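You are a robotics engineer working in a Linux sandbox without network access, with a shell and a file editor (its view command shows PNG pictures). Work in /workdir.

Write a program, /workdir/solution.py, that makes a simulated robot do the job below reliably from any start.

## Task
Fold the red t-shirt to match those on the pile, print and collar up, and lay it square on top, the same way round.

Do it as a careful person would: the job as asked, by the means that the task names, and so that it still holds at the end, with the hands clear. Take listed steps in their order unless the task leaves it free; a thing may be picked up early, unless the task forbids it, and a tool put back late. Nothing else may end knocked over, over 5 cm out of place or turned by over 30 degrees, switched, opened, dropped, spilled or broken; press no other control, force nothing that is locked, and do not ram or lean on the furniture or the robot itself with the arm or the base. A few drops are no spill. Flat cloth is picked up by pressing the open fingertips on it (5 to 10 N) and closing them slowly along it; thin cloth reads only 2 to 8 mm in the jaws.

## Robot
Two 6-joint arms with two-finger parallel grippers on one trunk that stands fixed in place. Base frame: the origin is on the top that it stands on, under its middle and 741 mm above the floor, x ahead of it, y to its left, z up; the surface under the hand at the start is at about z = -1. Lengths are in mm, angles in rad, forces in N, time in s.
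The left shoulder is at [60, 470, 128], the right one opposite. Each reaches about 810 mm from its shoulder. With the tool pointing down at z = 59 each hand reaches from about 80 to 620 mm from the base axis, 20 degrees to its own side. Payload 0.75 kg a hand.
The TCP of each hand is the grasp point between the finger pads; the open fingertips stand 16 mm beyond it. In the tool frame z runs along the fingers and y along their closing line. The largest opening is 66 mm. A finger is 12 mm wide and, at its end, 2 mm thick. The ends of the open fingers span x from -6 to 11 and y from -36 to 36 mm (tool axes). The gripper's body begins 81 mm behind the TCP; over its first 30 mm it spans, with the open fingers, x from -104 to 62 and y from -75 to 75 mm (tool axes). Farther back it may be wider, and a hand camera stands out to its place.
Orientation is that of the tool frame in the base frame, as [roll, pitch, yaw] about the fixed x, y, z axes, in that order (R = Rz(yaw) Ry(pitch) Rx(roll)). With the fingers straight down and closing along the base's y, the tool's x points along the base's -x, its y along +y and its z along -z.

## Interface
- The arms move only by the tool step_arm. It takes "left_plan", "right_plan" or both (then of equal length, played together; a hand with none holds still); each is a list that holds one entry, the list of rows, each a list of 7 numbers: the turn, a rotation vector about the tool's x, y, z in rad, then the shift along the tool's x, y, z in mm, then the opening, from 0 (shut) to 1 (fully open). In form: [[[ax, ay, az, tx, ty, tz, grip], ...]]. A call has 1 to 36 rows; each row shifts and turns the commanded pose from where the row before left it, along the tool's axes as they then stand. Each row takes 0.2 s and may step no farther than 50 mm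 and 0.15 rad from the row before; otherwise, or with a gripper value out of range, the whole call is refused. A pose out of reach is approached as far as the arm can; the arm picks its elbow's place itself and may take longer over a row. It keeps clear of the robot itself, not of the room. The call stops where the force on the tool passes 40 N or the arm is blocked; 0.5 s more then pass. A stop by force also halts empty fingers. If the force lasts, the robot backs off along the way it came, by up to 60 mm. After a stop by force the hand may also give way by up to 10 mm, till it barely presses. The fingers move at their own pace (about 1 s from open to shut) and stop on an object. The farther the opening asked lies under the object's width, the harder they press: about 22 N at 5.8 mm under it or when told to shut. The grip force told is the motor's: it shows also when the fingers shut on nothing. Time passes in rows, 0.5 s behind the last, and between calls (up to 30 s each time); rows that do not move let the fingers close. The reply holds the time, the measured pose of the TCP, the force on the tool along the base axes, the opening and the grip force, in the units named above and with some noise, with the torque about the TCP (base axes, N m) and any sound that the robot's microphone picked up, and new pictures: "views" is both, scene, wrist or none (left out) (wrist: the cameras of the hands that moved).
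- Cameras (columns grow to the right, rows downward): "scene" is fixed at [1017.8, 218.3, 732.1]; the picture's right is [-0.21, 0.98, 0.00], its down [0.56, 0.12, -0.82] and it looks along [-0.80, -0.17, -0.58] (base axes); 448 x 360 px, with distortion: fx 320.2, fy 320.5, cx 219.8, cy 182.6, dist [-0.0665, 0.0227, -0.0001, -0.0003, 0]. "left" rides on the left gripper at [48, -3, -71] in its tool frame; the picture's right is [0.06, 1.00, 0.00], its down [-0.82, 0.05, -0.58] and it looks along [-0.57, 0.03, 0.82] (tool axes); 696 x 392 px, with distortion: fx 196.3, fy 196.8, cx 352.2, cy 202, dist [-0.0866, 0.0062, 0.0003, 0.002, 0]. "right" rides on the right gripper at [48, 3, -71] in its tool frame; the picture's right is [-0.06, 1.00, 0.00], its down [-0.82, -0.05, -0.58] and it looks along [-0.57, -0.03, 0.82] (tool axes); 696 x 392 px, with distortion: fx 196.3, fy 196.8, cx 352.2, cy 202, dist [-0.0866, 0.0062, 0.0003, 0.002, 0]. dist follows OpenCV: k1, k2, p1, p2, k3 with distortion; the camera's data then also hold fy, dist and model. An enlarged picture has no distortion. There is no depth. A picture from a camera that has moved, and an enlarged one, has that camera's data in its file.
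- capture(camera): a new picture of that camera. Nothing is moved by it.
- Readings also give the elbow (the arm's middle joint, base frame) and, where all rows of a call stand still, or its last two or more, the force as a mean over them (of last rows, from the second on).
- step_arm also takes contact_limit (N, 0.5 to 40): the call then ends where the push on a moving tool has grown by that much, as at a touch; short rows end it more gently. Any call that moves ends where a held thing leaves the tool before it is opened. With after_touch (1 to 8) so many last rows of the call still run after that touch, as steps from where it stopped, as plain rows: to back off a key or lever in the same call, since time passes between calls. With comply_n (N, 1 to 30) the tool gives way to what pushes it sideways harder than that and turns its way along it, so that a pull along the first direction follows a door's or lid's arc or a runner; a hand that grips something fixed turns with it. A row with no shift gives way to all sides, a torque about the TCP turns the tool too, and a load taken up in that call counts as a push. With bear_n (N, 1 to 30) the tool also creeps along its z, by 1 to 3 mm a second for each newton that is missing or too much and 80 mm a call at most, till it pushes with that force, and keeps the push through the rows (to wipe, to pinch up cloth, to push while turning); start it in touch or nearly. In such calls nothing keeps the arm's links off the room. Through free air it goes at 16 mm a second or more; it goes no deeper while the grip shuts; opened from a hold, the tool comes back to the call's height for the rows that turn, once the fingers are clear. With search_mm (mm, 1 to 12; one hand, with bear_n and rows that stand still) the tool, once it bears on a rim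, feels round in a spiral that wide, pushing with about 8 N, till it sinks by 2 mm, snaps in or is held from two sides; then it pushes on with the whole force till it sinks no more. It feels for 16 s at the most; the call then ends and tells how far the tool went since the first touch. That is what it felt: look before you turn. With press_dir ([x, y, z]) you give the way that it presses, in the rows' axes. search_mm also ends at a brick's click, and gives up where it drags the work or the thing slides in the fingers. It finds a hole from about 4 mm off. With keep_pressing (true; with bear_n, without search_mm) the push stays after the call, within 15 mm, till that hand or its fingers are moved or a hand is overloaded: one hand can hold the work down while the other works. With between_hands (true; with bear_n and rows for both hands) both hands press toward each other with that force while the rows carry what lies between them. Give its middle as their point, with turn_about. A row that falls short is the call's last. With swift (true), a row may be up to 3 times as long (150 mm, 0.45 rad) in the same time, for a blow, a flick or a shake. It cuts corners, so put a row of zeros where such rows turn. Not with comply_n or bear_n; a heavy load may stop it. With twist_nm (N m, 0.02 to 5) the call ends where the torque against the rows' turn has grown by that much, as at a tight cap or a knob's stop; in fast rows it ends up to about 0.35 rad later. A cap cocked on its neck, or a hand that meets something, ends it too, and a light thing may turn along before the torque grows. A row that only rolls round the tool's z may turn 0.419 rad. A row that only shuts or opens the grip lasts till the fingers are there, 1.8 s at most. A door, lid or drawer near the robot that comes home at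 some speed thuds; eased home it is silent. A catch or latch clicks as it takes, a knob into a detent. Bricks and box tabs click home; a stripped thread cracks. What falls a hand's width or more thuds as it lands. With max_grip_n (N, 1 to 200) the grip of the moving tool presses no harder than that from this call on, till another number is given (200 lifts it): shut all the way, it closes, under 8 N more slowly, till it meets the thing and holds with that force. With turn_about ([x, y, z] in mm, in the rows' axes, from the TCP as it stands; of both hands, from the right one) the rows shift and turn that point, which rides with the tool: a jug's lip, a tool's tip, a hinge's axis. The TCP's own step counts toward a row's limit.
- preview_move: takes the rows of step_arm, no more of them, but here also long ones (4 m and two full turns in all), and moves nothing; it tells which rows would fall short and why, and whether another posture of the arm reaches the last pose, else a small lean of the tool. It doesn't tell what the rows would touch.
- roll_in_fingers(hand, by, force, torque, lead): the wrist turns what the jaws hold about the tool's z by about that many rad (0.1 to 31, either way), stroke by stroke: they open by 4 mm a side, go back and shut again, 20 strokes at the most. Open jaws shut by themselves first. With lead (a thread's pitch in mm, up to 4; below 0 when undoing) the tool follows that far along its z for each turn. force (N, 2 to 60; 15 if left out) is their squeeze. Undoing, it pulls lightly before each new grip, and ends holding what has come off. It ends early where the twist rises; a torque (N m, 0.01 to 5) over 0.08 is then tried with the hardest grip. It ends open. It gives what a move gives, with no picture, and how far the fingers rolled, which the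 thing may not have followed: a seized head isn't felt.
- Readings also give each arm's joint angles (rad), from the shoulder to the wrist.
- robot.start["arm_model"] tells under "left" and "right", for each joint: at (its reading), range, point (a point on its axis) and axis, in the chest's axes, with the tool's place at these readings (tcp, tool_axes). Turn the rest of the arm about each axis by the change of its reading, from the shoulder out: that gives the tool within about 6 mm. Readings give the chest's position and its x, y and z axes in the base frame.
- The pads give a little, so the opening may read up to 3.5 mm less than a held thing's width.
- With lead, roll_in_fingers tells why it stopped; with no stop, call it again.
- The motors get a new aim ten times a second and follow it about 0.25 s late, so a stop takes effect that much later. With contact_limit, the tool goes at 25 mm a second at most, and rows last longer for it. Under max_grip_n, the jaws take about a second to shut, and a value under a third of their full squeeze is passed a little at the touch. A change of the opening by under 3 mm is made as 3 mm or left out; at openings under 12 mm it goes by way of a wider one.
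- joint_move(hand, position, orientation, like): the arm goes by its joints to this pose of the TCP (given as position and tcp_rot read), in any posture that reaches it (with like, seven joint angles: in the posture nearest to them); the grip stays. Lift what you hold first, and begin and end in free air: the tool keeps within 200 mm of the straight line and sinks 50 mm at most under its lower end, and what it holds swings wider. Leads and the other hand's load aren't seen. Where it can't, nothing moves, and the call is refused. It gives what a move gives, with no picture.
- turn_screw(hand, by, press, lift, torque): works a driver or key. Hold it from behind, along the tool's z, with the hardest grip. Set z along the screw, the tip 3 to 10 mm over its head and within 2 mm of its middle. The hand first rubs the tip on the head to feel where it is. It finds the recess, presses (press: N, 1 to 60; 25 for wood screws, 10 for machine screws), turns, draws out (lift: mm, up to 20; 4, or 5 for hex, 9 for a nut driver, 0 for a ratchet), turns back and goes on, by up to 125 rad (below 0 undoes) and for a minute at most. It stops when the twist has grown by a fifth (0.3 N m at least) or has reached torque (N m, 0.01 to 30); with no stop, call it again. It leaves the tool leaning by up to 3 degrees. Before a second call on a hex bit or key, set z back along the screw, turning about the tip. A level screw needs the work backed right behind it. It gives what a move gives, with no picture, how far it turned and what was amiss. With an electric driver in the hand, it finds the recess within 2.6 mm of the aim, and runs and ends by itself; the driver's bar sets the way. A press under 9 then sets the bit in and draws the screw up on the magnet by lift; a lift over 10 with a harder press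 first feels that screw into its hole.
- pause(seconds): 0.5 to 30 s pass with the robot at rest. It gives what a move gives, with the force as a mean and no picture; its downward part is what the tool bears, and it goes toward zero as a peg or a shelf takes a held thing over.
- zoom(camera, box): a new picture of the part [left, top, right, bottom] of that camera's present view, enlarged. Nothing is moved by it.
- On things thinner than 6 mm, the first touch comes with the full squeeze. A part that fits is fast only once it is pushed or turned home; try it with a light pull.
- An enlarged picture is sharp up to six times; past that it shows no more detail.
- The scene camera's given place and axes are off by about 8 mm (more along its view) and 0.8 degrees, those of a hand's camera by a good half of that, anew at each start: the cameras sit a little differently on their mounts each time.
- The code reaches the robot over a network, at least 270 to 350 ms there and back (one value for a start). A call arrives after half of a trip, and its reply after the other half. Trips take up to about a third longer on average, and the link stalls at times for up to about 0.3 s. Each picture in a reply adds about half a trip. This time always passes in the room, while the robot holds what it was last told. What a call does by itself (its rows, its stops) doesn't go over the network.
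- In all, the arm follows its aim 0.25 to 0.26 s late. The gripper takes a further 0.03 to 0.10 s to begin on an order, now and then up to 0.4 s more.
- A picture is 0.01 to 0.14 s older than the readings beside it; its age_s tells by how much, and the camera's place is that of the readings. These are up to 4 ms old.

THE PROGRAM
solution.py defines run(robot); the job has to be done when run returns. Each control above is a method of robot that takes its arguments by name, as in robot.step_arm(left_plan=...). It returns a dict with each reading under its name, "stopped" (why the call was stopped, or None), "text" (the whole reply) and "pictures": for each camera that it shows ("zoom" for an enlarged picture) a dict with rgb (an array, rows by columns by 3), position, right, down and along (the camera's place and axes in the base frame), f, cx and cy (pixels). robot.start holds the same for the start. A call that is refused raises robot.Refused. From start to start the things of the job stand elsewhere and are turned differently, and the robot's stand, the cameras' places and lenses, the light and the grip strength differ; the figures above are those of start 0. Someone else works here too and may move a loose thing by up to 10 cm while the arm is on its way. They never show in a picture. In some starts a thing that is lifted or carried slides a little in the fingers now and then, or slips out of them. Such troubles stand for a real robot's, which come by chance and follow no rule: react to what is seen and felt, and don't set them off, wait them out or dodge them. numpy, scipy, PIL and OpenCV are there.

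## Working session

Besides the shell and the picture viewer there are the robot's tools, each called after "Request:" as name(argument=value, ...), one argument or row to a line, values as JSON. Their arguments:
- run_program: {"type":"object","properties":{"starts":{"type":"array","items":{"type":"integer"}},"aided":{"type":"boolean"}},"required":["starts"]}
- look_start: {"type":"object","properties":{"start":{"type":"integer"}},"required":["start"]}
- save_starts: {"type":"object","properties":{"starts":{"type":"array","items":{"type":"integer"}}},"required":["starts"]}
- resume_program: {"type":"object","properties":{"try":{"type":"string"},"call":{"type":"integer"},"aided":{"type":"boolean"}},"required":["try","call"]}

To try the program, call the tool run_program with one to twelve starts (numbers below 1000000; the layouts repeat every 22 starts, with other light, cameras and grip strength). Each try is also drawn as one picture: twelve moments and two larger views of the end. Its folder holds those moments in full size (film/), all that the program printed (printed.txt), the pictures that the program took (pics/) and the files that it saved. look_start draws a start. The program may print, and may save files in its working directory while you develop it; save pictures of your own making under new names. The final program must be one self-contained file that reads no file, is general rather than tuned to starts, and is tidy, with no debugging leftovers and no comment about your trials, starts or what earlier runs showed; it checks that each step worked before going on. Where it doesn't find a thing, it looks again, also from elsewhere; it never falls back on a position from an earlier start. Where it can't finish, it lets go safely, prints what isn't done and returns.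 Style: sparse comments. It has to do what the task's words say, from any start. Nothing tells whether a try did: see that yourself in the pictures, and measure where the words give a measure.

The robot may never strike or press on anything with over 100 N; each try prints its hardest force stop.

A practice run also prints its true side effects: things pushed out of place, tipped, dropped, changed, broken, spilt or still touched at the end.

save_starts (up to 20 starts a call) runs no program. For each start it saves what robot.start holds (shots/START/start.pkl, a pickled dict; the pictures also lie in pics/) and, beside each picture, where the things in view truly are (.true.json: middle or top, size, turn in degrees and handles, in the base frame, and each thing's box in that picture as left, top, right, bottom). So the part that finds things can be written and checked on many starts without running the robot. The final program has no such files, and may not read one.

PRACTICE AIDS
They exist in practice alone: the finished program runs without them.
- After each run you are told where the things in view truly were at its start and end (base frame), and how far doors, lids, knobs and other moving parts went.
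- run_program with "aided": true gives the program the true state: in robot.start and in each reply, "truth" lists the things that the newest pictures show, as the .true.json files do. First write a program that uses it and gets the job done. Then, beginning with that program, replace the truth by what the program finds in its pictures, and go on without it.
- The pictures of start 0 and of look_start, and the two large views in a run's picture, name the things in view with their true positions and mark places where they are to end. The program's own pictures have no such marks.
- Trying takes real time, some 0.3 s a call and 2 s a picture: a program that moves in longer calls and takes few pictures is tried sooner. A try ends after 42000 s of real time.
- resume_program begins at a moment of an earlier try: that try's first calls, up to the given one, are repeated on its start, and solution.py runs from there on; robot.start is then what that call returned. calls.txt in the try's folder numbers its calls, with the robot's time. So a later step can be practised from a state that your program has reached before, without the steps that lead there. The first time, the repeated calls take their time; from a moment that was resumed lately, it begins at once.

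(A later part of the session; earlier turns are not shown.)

Request:
run_program(
  starts=[113,116,119,121,122,123,129,14,16,5,61,128],
  aided=true,
)

```text
start 113: the program ran to its end; ended at 30 s after 11 calls; force stops 0; side effects: none; picture: runs/013_start113/film.png
truly, at the start (base frame, mm): red t-shirt middle [319.0, -258.0, 24.0], its own corners (two of the hem, then the upper outer ends) [[399.0, -271.0, -4.0], [328.0, -229.0, -1.0], [323.0, -172.0, -5.0], [383.0, -342.0, -5.0]], the middle of its top edge [219.0, -244.0, 3.0], 18% lying open; folded red t-shirt middle [402.0, 345.0, 25.0], turned 113.0 degrees; folded red t-shirt middle [394.0, 337.0, 4.0], turned 111.0 degrees
truly, at the end (base frame, mm): red t-shirt middle [319.0, -258.0, 24.0], its own corners (two of the hem, then the upper outer ends) [[399.0, -271.0, -4.0], [328.0, -229.0, -1.0], [323.0, -172.0, -5.0], [383.0, -342.0, -5.0]], the middle of its top edge [219.0, -244.0, 3.0], 18% lying open; folded red t-shirt middle [402.0, 345.0, 25.0], turned 113.0 degrees; folded red t-shirt middle [394.0, 337.0, 4.0], turned 111.0 degrees
CRASH <run_path>.Setback: no pile in view
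real 72 s

start 116: the program ran to its end; ended at 219 s after 50 calls; force stops 0; side effects: none; picture: runs/013_start116/film.png
truly, at the start (base frame, mm): red t-shirt middle [302.0, -158.0, 25.0], its own corners (two of the hem, then the upper outer ends) [[381.0, -168.0, -3.0], [309.0, -128.0, 0.0], [303.0, -71.0, -4.0], [368.0, -239.0, -4.0]], the middle of its top edge [201.0, -145.0, 4.0], 18% lying open; folded red t-shirt middle [192.0, 259.0, 26.0], turned 118.0 degrees; folded red t-shirt middle [186.0, 251.0, 5.0], turned 116.0 degrees
truly, at the end (base frame, mm): red t-shirt middle [363.0, -113.0, 1.0], its own corners (two of the hem, then the upper outer ends) [[392.0, -404.0, 4.0], [248.0, -160.0, -3.0], [529.0, 17.0, -84.0], [134.0, -121.0, 3.0]], the middle of its top edge [346.0, 68.0, -3.0], 53% lying open; folded red t-shirt middle [192.0, 259.0, 26.0], turned 118.0 degrees; folded red t-shirt middle [186.0, 251.0, 5.0], turned 116.0 degrees
shake spread spread shake 218.1
real 2123 s

start 119: the program ran to its end; ended at 186 s after 47 calls; force stops 1, the hardest at 42 N; side effects: none; picture: runs/013_start119/film.png
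truly, at the start (base frame, mm): red t-shirt middle [117.0, 153.0, 26.0], its own corners (two of the hem, then the upper outer ends) [[39.0, 171.0, -2.0], [107.0, 124.0, 1.0], [108.0, 67.0, -3.0], [59.0, 241.0, -3.0]], the middle of its top edge [217.0, 132.0, 5.0], 18% lying open; folded red t-shirt middle [219.0, -259.0, 27.0], turned -104.0 degrees; folded red t-shirt middle [229.0, -260.0, 6.0], turned -106.0 degrees
truly, at the end (base frame, mm): red t-shirt middle [473.0, -35.0, 13.0], its own corners (two of the hem, then the upper outer ends) [[521.0, -98.0, 4.0], [576.0, -61.0, 22.0], [648.0, -99.0, 4.0], [297.0, 2.0, 16.0]], the middle of its top edge [436.0, -131.0, -2.0], 29% lying open; folded red t-shirt middle [219.0, -259.0, 27.0], turned -104.0 degrees; folded red t-shirt middle [229.0, -260.0, 6.0], turned -106.0 degrees
!a move ended early: stopped in row 1 (ri draw draw draw 185.1
real 1869 s

start 121: the program ran to its end; ended at 414 s after 98 calls; force stops 0; side effects: js pile was pushed out of place; picture: runs/013_start121/film.png
truly, at the start (base frame, mm): red t-shirt middle [331.0, -61.0, 23.0], its own corners (two of the hem, then the upper outer ends) [[411.0, -61.0, -6.0], [334.0, -30.0, -2.0], [320.0, 25.0, -6.0], [407.0, -133.0, -6.0]], the middle of its top edge [229.0, -63.0, 2.0], 18% lying open; folded red t-shirt middle [325.0, 448.0, 24.0], turned 92.0 degrees; folded red t-shirt middle [316.0, 447.0, 3.0], turned 89.0 degrees
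truly, at the end (base frame, mm): red t-shirt middle [350.0, 282.0, 56.0], its own corners (two of the hem, then the upper outer ends) [[351.0, 366.0, -4.0], [320.0, 339.0, 36.0], [323.0, 312.0, 77.0], [391.0, 165.0, 46.0]], the middle of its top edge [299.0, 231.0, 36.0], 23% lying open; folded red t-shirt middle [322.0, 248.0, 24.0], turned 93.0 degrees; folded red t-shirt middle [316.0, 255.0, 3.0], turned 92.0 degrees
shake shake spread turn side half stack 413.2
real 3642 s

start 122: the program ran to its end; ended at 219 s after 49 calls; force stops 0; side effects: none; picture: runs/013_start122/film.png
truly, at the start (base frame, mm): red t-shirt middle [349.0, -24.0, 28.0], its own corners (two of the hem, then the upper outer ends) [[422.0, -59.0, -1.0], [366.0, 2.0, 2.0], [377.0, 58.0, -1.0], [387.0, -122.0, -1.0]], the middle of its top edge [257.0, 19.0, 7.0], 18% lying open; folded red t-shirt middle [352.0, 441.0, 29.0], turned 87.0 degrees; folded red t-shirt middle [343.0, 440.0, 8.0], turned 85.0 degrees
truly, at the end (base frame, mm): red t-shirt middle [435.0, -56.0, 13.0], its own corners (two of the hem, then the upper outer ends) [[258.0, 10.0, 7.0], [436.0, 51.0, 10.0], [558.0, 87.0, 5.0], [362.0, -322.0, 6.0]], the middle of its top edge [374.0, -49.0, 3.0], 34% lying open
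shake shake draw shake 218.7
real 2622 s

start 123: the program ran to its end; ended at 194 s after 47 calls; force stops 0; side effects: none; picture: runs/013_start123/film.png
truly, at the start (base frame, mm): red t-shirt middle [181.0, 182.0, 23.0], its own corners (two of the hem, then the upper outer ends) [[107.0, 213.0, -5.0], [166.0, 155.0, -2.0], [158.0, 99.0, -6.0], [138.0, 278.0, -6.0]], the middle of its top edge [276.0, 145.0, 2.0], 18% lying open; folded red t-shirt middle [209.0, -202.0, 24.0], turned -125.0 degrees; folded red t-shirt middle [220.0, -199.0, 3.0], turned -127.0 degrees
truly, at the end (base frame, mm): red t-shirt middle [509.0, -34.0, 12.0], its own corners (two of the hem, then the upper outer ends) [[557.0, -107.0, 3.0], [628.0, -67.0, 26.0], [679.0, -97.0, 4.0], [271.0, 9.0, 12.0]], the middle of its top edge [450.0, -111.0, -5.0], 28% lying open; folded red t-shirt middle [209.0, -202.0, 24.0], turned -125.0 degrees; folded red t-shirt middle [220.0, -199.0, 3.0], turned -127.0 degrees
shake draw draw draw 192.9
real 1848 s

start 129: the program ran to its end; ended at 216 s after 50 calls; force stops 0; side effects: none; picture: runs/013_start129/film.png
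truly, at the start (base frame, mm): red t-shirt middle [260.0, -254.0, 25.0], its own corners (two of the hem, then the upper outer ends) [[336.0, -279.0, -4.0], [273.0, -226.0, -1.0], [278.0, -169.0, -4.0], [309.0, -346.0, -4.0]], the middle of its top edge [163.0, -222.0, 4.0], 18% lying open; folded red t-shirt middle [285.0, 202.0, 26.0], turned 120.0 degrees; folded red t-shirt middle [279.0, 194.0, 5.0], turned 117.0 degrees
truly, at the end (base frame, mm): red t-shirt middle [370.0, -133.0, 3.0], its own corners (two of the hem, then the upper outer ends) [[369.0, -429.0, 1.0], [162.0, -232.0, -4.0], [400.0, 67.0, 0.0], [236.0, -75.0, -2.0]], the middle of its top edge [501.0, 30.0, 2.0], 52% lying open; folded red t-shirt middle [284.0, 208.0, 26.0], turned 119.0 degrees; folded red t-shirt middle [277.0, 199.0, 5.0], turned 116.0 degrees
shake spread shake shake 215.4
real 2156 s

start 14: the program ran to its end; ended at 361 s after 88 calls; force stops 0; side effects: js pile was pushed out of place; picture: runs/013_start14/film.png
truly, at the start (base frame, mm): red t-shirt middle [228.0, -171.0, 21.0], its own corners (two of the hem, then the upper outer ends) [[307.0, -158.0, -7.0], [227.0, -140.0, -4.0], [205.0, -87.0, -8.0], [314.0, -230.0, -8.0]], the middle of its top edge [127.0, -188.0, 1.0], 18% lying open; folded red t-shirt middle [230.0, 196.0, 22.0], turned 60.0 degrees; folded red t-shirt middle [220.0, 193.0, 2.0], turned 57.0 degrees
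truly, at the end (base frame, mm): red t-shirt middle [323.0, 228.0, 36.0], its own corners (two of the hem, then the upper outer ends) [[352.0, 77.0, 9.0], [340.0, 83.0, 4.0], [311.0, 371.0, 21.0], [287.0, 188.0, 40.0]], the middle of its top edge [191.0, 314.0, 35.0], 36% lying open; folded red t-shirt middle [280.0, 266.0, 22.0], turned 70.0 degrees; folded red t-shirt middle [272.0, 268.0, 2.0], turned 68.0 degrees
shake spread turn side half stack 360.9
real 3357 s

start 16: the program ran to its end; ended at 213 s after 50 calls; force stops 0; side effects: none; picture: runs/013_start16/film.png
truly, at the start (base frame, mm): red t-shirt middle [402.0, -169.0, 26.0], its own corners (two of the hem, then the upper outer ends) [[480.0, -190.0, -2.0], [413.0, -141.0, 1.0], [414.0, -84.0, -3.0], [458.0, -259.0, -3.0]], the middle of its top edge [303.0, -145.0, 5.0], 17% lying open; folded red t-shirt middle [349.0, 290.0, 27.0], turned 67.0 degrees; folded red t-shirt middle [339.0, 287.0, 6.0], turned 64.0 degrees
truly, at the end (base frame, mm): red t-shirt middle [412.0, -92.0, 2.0], its own corners (two of the hem, then the upper outer ends) [[375.0, -403.0, -1.0], [188.0, -157.0, -2.0], [449.0, 133.0, 8.0], [281.0, -50.0, 3.0]], the middle of its top edge [539.0, 67.0, 7.0], 60% lying open; folded red t-shirt middle [349.0, 290.0, 27.0], turned 67.0 degrees; folded red t-shirt middle [339.0, 287.0, 6.0], turned 64.0 degrees
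shake spread spread shake 212.8
real 2122 s

start 5: the program ran to its end; ended at 339 s after 82 calls; force stops 0; side effects: none; picture: runs/013_start5/film.png
truly, at the start (base frame, mm): red t-shirt middle [278.0, -218.0, 27.0], its own corners (two of the hem, then the upper outer ends) [[357.0, -202.0, -1.0], [275.0, -187.0, 2.0], [251.0, -136.0, -2.0], [367.0, -274.0, -2.0]], the middle of its top edge [178.0, -240.0, 6.0], 18% lying open; folded red t-shirt middle [262.0, 222.0, 28.0], turned 97.0 degrees; folded red t-shirt middle [250.0, 214.0, 7.0], turned 95.0 degrees
truly, at the end (base frame, mm): red t-shirt middle [267.0, 237.0, 56.0], its own corners (two of the hem, then the upper outer ends) [[207.0, 177.0, 48.0], [194.0, 256.0, 46.0], [287.0, 316.0, 51.0], [222.0, 217.0, 70.0]], the middle of its top edge [179.0, 247.0, 41.0], 24% lying open; folded red t-shirt middle [262.0, 222.0, 28.0], turned 97.0 degrees; folded red t-shirt middle [250.0, 214.0, 7.0], turned 95.0 degrees
shake spread spread turn side half stack 338.6
real 3347 s

start 61: the program ran to its end; ended at 228 s after 50 calls; force stops 0; side effects: none; picture: runs/013_start61/film.png
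truly, at the start (base frame, mm): red t-shirt middle [269.0, -83.0, 23.0], its own corners (two of the hem, then the upper outer ends) [[330.0, -135.0, -5.0], [292.0, -62.0, -2.0], [317.0, -11.0, -6.0], [280.0, -187.0, -6.0]], the middle of its top edge [191.0, -18.0, 2.0], 18% lying open; folded red t-shirt middle [337.0, 330.0, 24.0], turned 67.0 degrees; folded red t-shirt middle [327.0, 330.0, 3.0], turned 64.0 degrees
truly, at the end (base frame, mm): red t-shirt middle [371.0, -72.0, 2.0], its own corners (two of the hem, then the upper outer ends) [[98.0, -133.0, -3.0], [264.0, 153.0, 9.0], [536.0, 102.0, 27.0], [380.0, -343.0, 8.0]], the middle of its top edge [381.0, -77.0, 4.0], 66% lying open; folded red t-shirt middle [337.0, 330.0, 24.0], turned 67.0 degrees; folded red t-shirt middle [327.0, 330.0, 3.0], turned 64.0 degrees
shake shake spread shake 227.8
real 2915 s

start 128: the program ran to its end; ended at 219 s after 49 calls; force stops 0; side effects: none; picture: runs/013_start128/film.png
truly, at the start (base frame, mm): red t-shirt middle [410.0, -240.0, 23.0], its own corners (two of the hem, then the upper outer ends) [[484.0, -270.0, -6.0], [424.0, -213.0, -3.0], [432.0, -157.0, -6.0], [454.0, -335.0, -6.0]], the middle of its top edge [314.0, -204.0, 2.0], 18% lying open; folded red t-shirt middle [294.0, 278.0, 24.0], turned 107.0 degrees; folded red t-shirt middle [284.0, 264.0, 3.0], turned 105.0 degrees
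truly, at the end (base frame, mm): red t-shirt middle [415.0, -129.0, -2.0], its own corners (two of the hem, then the upper outer ends) [[155.0, -155.0, -4.0], [321.0, 128.0, 4.0], [580.0, 18.0, -41.0], [386.0, -411.0, 2.0]], the middle of its top edge [402.0, -142.0, -2.0], 67% lying open; folded red t-shirt middle [294.0, 278.0, 24.0], turned 107.0 degrees; folded red t-shirt middle [284.0, 264.0, 3.0], turned 105.0 degrees
draw shake shake shake 218.6
real 2572 s
```

```bash
cd /workdir && ls && ls src dev && wc -l src/* && cat src/a_*.py
```

```text
dev
pics
runs
shots
solution.py
src
start0
dev:
all6.sh
ba.py
ba2.py
ba_006_start10.pkl
ba_006_start15.pkl
ba_006_start17.pkl
ba_006_start2.pkl
ba_006_start39.pkl
ba_006_start54.pkl
ba_006_start76.pkl
ba_006_start8.pkl
build.py
cache.pkl
cam.py
e1.py
e2.py
e3.py
e4.py
e5.py
e6.py
e7.py
ed.py
env.py
fake.py
lib0.py
looks.py
mont.py
show.py
t1.py
t2.py
t3.py
t4.py
t5.py
t6.py
t7.py

src:
a_arm.py
b_see.py
c_work.py
d_job.py
z_dbg.py
  277 src/a_arm.py
  333 src/b_see.py
  223 src/c_work.py
  402 src/d_job.py
  110 src/z_dbg.py
 1345 total
"""Spread a crumpled t-shirt, fold it like those on the pile and lay it on top of them.

Lengths are in mm and angles in rad, in the base frame. A hand's state is the array
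[x, y, z, yaw, lean x, lean y, opening] of its fingertips: they point down, turned by yaw, then tipped toward lean.
"""
import itertools

import cv2
import numpy as np
from scipy import ndimage
from scipy.optimize import minimize
from scipy.spatial.transform import Rotation
from scipy.stats import theilslopes

HANDS = ("left", "right")
SIDE = {"left": 1, "right": -1}
SHOULDER = {h: np.array([60.0, 470.0 * SIDE[h], 128.0]) for h in HANDS}
UPPER_ARM, FOREARM, HAND, CRANK = 305.9, 300.0, 216.0, 0.196
STRETCHED = 598.0
JOINT_MIN = np.array([-3.0, -1.75, 0.08, -2.9, 0.2, -2.98])
JOINT_MAX = np.array([3.0, 1.2, 3.05, 2.9, 2.14, 2.98])
FINGERTIP, JAWS = 16.0, 66.0
DOWN = np.diag([-1.0, 1.0, -1.0])
HAND_BALLS = np.array([[0, 25, -26, 16], [0, -25, -26, 16], [0, 35, -71, 28], [0, -35, -71, 28],
                       [0, 50, -116, 32], [0, -50, -116, 32], [36, 0, -116, 30], [-72, 0, -121, 38],
                       [0, 0, -166, 45], [0, 0, -216, 42]], float)
STAND_BALLS = np.array([[0, 0, 20, 58]] + [[0, 0, z, 40 if z < 130 else 25] for z in range(70, 900, 30)]
                       + [[x, y * side, 15, 35] for side in (1, -1) for along in range(0, 170, 24)
                          for x, y in ((140 - along, 387), (140, 387 + along))], float)


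class Setback(Exception):
    """A step did not work, and the shirt has to be looked at again."""


def wrap(angle):
    return (angle + np.pi) % (2 * np.pi) - np.pi


def heading(angle):
    return np.array([np.cos(angle), np.sin(angle)])


def angle_of(v):
    return np.arctan2(v[1], v[0])


def unit(v):
    return v / max(np.linalg.norm(v), 1e-9)


def rot_y(a):
    return np.array([[np.cos(a), 0, np.sin(a)], [0, 1, 0], [-np.sin(a), 0, np.cos(a)]])


def rot_z(a):
    return np.array([[np.cos(a), -np.sin(a), 0], [np.sin(a), np.cos(a), 0], [0, 0, 1]])


# ---------------------------------------------------------------- arm geometry

def lean_matrix(lean):
    turn = rot_z(angle_of(lean))
    return turn @ rot_y(-np.hypot(*lean)) @ turn.T


def tool_axes(state):
    return lean_matrix(state[4:6]) @ rot_z(state[3]) @ DOWN


def bearing(hand, point):
    return angle_of(np.asarray(point[:2]) - SHOULDER[hand][:2])


def reach(hand, points):
    return np.linalg.norm(np.asarray(points)[..., :2] - SHOULDER[hand][:2], axis=-1)


def state_of(hand, point, axes, opening):
    lean = unit(axes[:2, 2]) * np.arccos(np.clip(-axes[2, 2], -1, 1))
    ahead = bearing(hand, point)
    yaw = ahead + wrap(angle_of((lean_matrix(lean).T @ axes @ DOWN)[:, 0]) - ahead)
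    return np.array([*point, yaw, *lean, opening])


def forward(hand, q):
    """A point on each joint's axis, those axes, the fingertips and the tool's axes."""
    waist = rot_z(q[0])
    fore = waist @ rot_y(q[1] + q[2])
    tool = fore @ rot_z(q[3]) @ rot_y(q[4])
    elbow = SHOULDER[hand] + UPPER_ARM * (waist @ rot_y(q[1] + CRANK))[:, 2]
    wrist = elbow + FOREARM * fore[:, 2]
    points = np.array([SHOULDER[hand], SHOULDER[hand], elbow, wrist, wrist, wrist])
    axes = np.array([waist[:, 2], waist[:, 1], waist[:, 1], fore[:, 2], tool[:, 1], tool[:, 2]])
    return points, axes, wrist + HAND * tool[:, 2], tool @ rot_z(q[5])


def inverse(hand, state, spare=0.0):
    """Joint angles for a state, or None. With spare = 1 they keep a little way from all limits."""
    tool = tool_axes(state)
    wrist = state[:3] - HAND * tool[:, 2] - SHOULDER[hand]
    span = np.linalg.norm(wrist)
    if not 90 < span < STRETCHED - 8 * spare or np.hypot(*wrist[:2]) < 50:
        return None
    line = np.arccos(wrist[2] / span)
    upper = line - np.arccos((UPPER_ARM ** 2 + span ** 2 - FOREARM ** 2) / (2 * UPPER_ARM * span))
    fore = line + np.arccos((FOREARM ** 2 + span ** 2 - UPPER_ARM ** 2) / (2 * FOREARM * span))
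    m = (rot_z(angle_of(wrist)) @ rot_y(fore)).T @ tool
    q = np.array([angle_of(wrist), upper - CRANK, fore - upper + CRANK, angle_of(m[:, 2]),
                  np.arccos(np.clip(m[2, 2], -1, 1)), np.arctan2(m[2, 1], -m[2, 0])])
    return q if np.all((q > JOINT_MIN + 0.04 * spare) & (q < JOINT_MAX - 0.04 * spare)) else None


def reaching(hand, point, yaw, opening, lean=(0, 0)):
    """The state at a point that leans as wished, and to or from the shoulder only as far as the arm needs."""
    ahead = bearing(hand, point)
    for away, roll in itertools.product(sorted(np.arange(-15, 45) * 0.04, key=abs), (2.8, 2.6, 2.4)):
        state = np.array([*point, ahead + np.clip(yaw - ahead, -roll, roll), *(lean + away * heading(ahead)), opening])
        if inverse(hand, state, 1) is not None:
            return state
    raise Setback(f"the {hand} hand cannot reach {np.round(point)}")


def shifted(state, by=(0, 0, 0), opening=None):
    return np.array([*(state[:3] + by), *state[3:6], state[6] if opening is None else opening])


def gap(a, b):
    return (np.linalg.norm(a[:, None, :3] - b[:, :3], axis=2) - a[:, None, 3] - b[:, 3]).min()


def arm_balls(hand, state, obstacles):
    """Balls that cover the hand and forearm, or None if they are out of reach or touch something."""
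    q = inverse(hand, state)
    if q is None:
        return None
    joints = forward(hand, q)[0]
    tool = np.c_[state[:3] + HAND_BALLS[:, :3] @ tool_axes(state).T, HAND_BALLS[:, 3]]
    balls = np.r_[tool, np.c_[np.linspace(joints[2], joints[3], 8)[:-1], np.full(7, 38)]]
    own = np.r_[np.c_[np.linspace(joints[1], joints[2], 6), [55, 35, 30, 30, 30, 35]],
                [[*SHOULDER[hand][:2] - [10, 0], 25, 125]]]
    clear = min(gap(balls, obstacles), gap(tool, own), (tool[4:, 2] - tool[4:, 3]).min())
    return balls if clear > 5 else None


def joint_readings(hand, reply):
    mirror = -SIDE[hand]
    return np.delete(reply[hand + "_joint angles"], 2) * [mirror, 1, 1, mirror, 1, mirror]


def read_pose(hand, reply):
    axes = Rotation.from_euler("xyz", reply[hand + "_tcp_rot"]).as_matrix()
    return reply[hand + "_position"] + FINGERTIP * axes[:, 2], axes


def joint_effect(hand, q, point):
    """Shift of a point on the tool, and turn of the tool, for a small turn of each joint (6 x 6)."""
    points, axes = forward(hand, q)[:2]
    return np.c_[np.cross(axes, point - points), axes].T


class Arms:
    """Moves the hands through true states, allowing for the joints' zero offsets."""

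    def __init__(self, robot):
        self.robot = robot
        self.reply = robot.start
        self.offsets = {h: np.zeros(6) for h in HANDS}
        self.obstacles = STAND_BALLS
        self.aim, self.state = {}, {}
        for h in HANDS:
            self.restart(h, min(self.width(h) / JAWS, 1.0))

    def width(self, hand):
        return self.reply[hand + "_gripper_width"]

    def true_state(self, hand, pose, opening):
        error = joint_effect(hand, joint_readings(hand, self.reply), pose[0]) @ self.offsets[hand]
        return state_of(hand, pose[0] + error[:3], Rotation.from_rotvec(error[3:]).as_matrix() @ pose[1], opening)

    def measured(self, hand):
        return self.true_state(hand, read_pose(hand, self.reply), self.state[hand][6])

    def restart(self, hand, opening):
        self.aim[hand] = read_pose(hand, self.reply)
        self.state[hand] = self.true_state(hand, self.aim[hand], opening)

    def resync(self):
        """Where a free, lightly loaded hand rests far from its aim, a stop has left the robot with another aim."""
        for h in HANDS:
            (point, axes), (aim_point, aim_axes) = read_pose(h, self.reply), self.aim[h]
            if np.linalg.norm(point - aim_point) > 8 or Rotation.from_matrix(axes.T @ aim_axes).magnitude() > 0.04:
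                dbg("RESYNC", h, point - aim_point)  #D
                self.restart(h, self.state[h][6])

    def set_offsets(self, offsets):
        self.offsets = offsets
        self.state = {h: self.true_state(h, self.aim[h], self.state[h][6]) for h in HANDS}

    def divide(self, stops, start, step, turn):
        rows = [dict(start or self.state)]
        for stop in stops:
            first = rows[-1]
            change = {h: stop.get(h, first[h]) - first[h] for h in HANDS}
            need = [max(np.linalg.norm(d[:3]) / stop.get("step", step), self.swing(first[h], d) / turn)
                    for h, d in change.items()]
            count = max(int(np.ceil(max(need))), stop.get("rows", 1))
            rows += [{h: first[h] + change[h] * (i + 1) / count for h in HANDS} for i in range(count)]
        return rows[1:]

    def path(self, stops, start=None):
        """States of both hands, row by row. A stop may give its own "step" or its least number of "rows"."""
        rows = [{h: s if inverse(h, s) is not None else reaching(h, s[:3], s[3], s[6], s[4:6]) for h, s in row.items()}
                for row in self.divide(stops, start, 46.0, 0.135)]
        return self.divide(rows, start, 46.5, 0.14)

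    @staticmethod
    def swing(state, change):
        axes = np.array([tool_axes(state + change * k) for k in np.linspace(0, 1, 7)])
        return 6 * Rotation.from_matrix(axes[:-1].transpose(0, 2, 1) @ axes[1:]).magnitude().max()

    def fits(self, states, apart=12):
        balls = [arm_balls(h, states[h], self.obstacles) for h in HANDS if h in states]
        return all(b is not None for b in balls) and (len(balls) < 2 or gap(*balls) > apart)

    def is_free(self, stops, start=None):
        try:
            return all(self.fits(stop) for stop in stops) and all(self.fits(row) for row in self.path(stops, start))
        except Setback:
            return False

    def command(self, hand, state):
        q = inverse(hand, state)
        error = joint_effect(hand, joint_readings(hand, self.reply) if q is None else q, state[:3]) @ self.offsets[hand]
        return state[:3] - error[:3], Rotation.from_rotvec(-error[3:]).as_matrix() @ tool_axes(state)

    def encode(self, rows, hands):
        """The robot's plans for states that follow one another, and the poses in which they end."""
        plans, aim = {h + "_plan": [[]] for h in hands}, dict(self.aim)
        for row, h in itertools.product(rows, hands):
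            (p0, r0), (p1, r1) = aim[h], self.command(h, row[h])
            shift = r0.T @ (p1 - p0 - FINGERTIP * (r1 - r0)[:, 2])
            numbers = [*Rotation.from_matrix(r0.T @ r1).as_rotvec(), *shift, np.clip(row[h][6], 0, 1)]
            plans[h + "_plan"][0].append([float(n) for n in numbers])
            aim[h] = p1, r1
        return plans, aim

    def run(self, stops, **options):
        """Plays the stops, and returns why the robot ended them early, or None."""
        hands = [h for h in HANDS if any(h in stop for stop in stops)]
        rows = self.path(stops)
        while rows:
            now, rows = rows[:36], rows[36:]
            plans, aim = self.encode(now, hands)
            self.reply = self.robot.step_arm(**plans, **options | ({"views": "none"} if rows else {}))
            self.aim, self.state = aim, dict(now[-1])
            dbg_move(self, hands, len(now))  #D
            why = self.reply["stopped"] or ("out of reach" if "out of reach" in self.reply["text"] else None)
            if why:
                for h in hands:
                    self.restart(h, min(self.width(h) / JAWS, 1.0) if self.width(h) > 18 else 0.0)
                return why
        return None

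    def move(self, *stops, **options):
        why = self.run(stops, **options)
        if why:
            raise Setback(f"a move ended early: {why}")

    def travel(self, goal, **options):
        """Takes empty hands to their goals by the first of a few simple routes that is free."""
        single = [{h: s} for h, s in goal.items()]
        back = {h: reaching(h, [300, 330 * SIDE[h], 260], s[3], s[6]) for h, s in goal.items()}
        routes = [[goal], single, single[::-1]] + [[{**goal, h: s}, goal] for h, s in back.items()] + [[back, goal]]
        self.move(*next((r for r in routes if self.is_free(r)), routes[-1]), **options)
```

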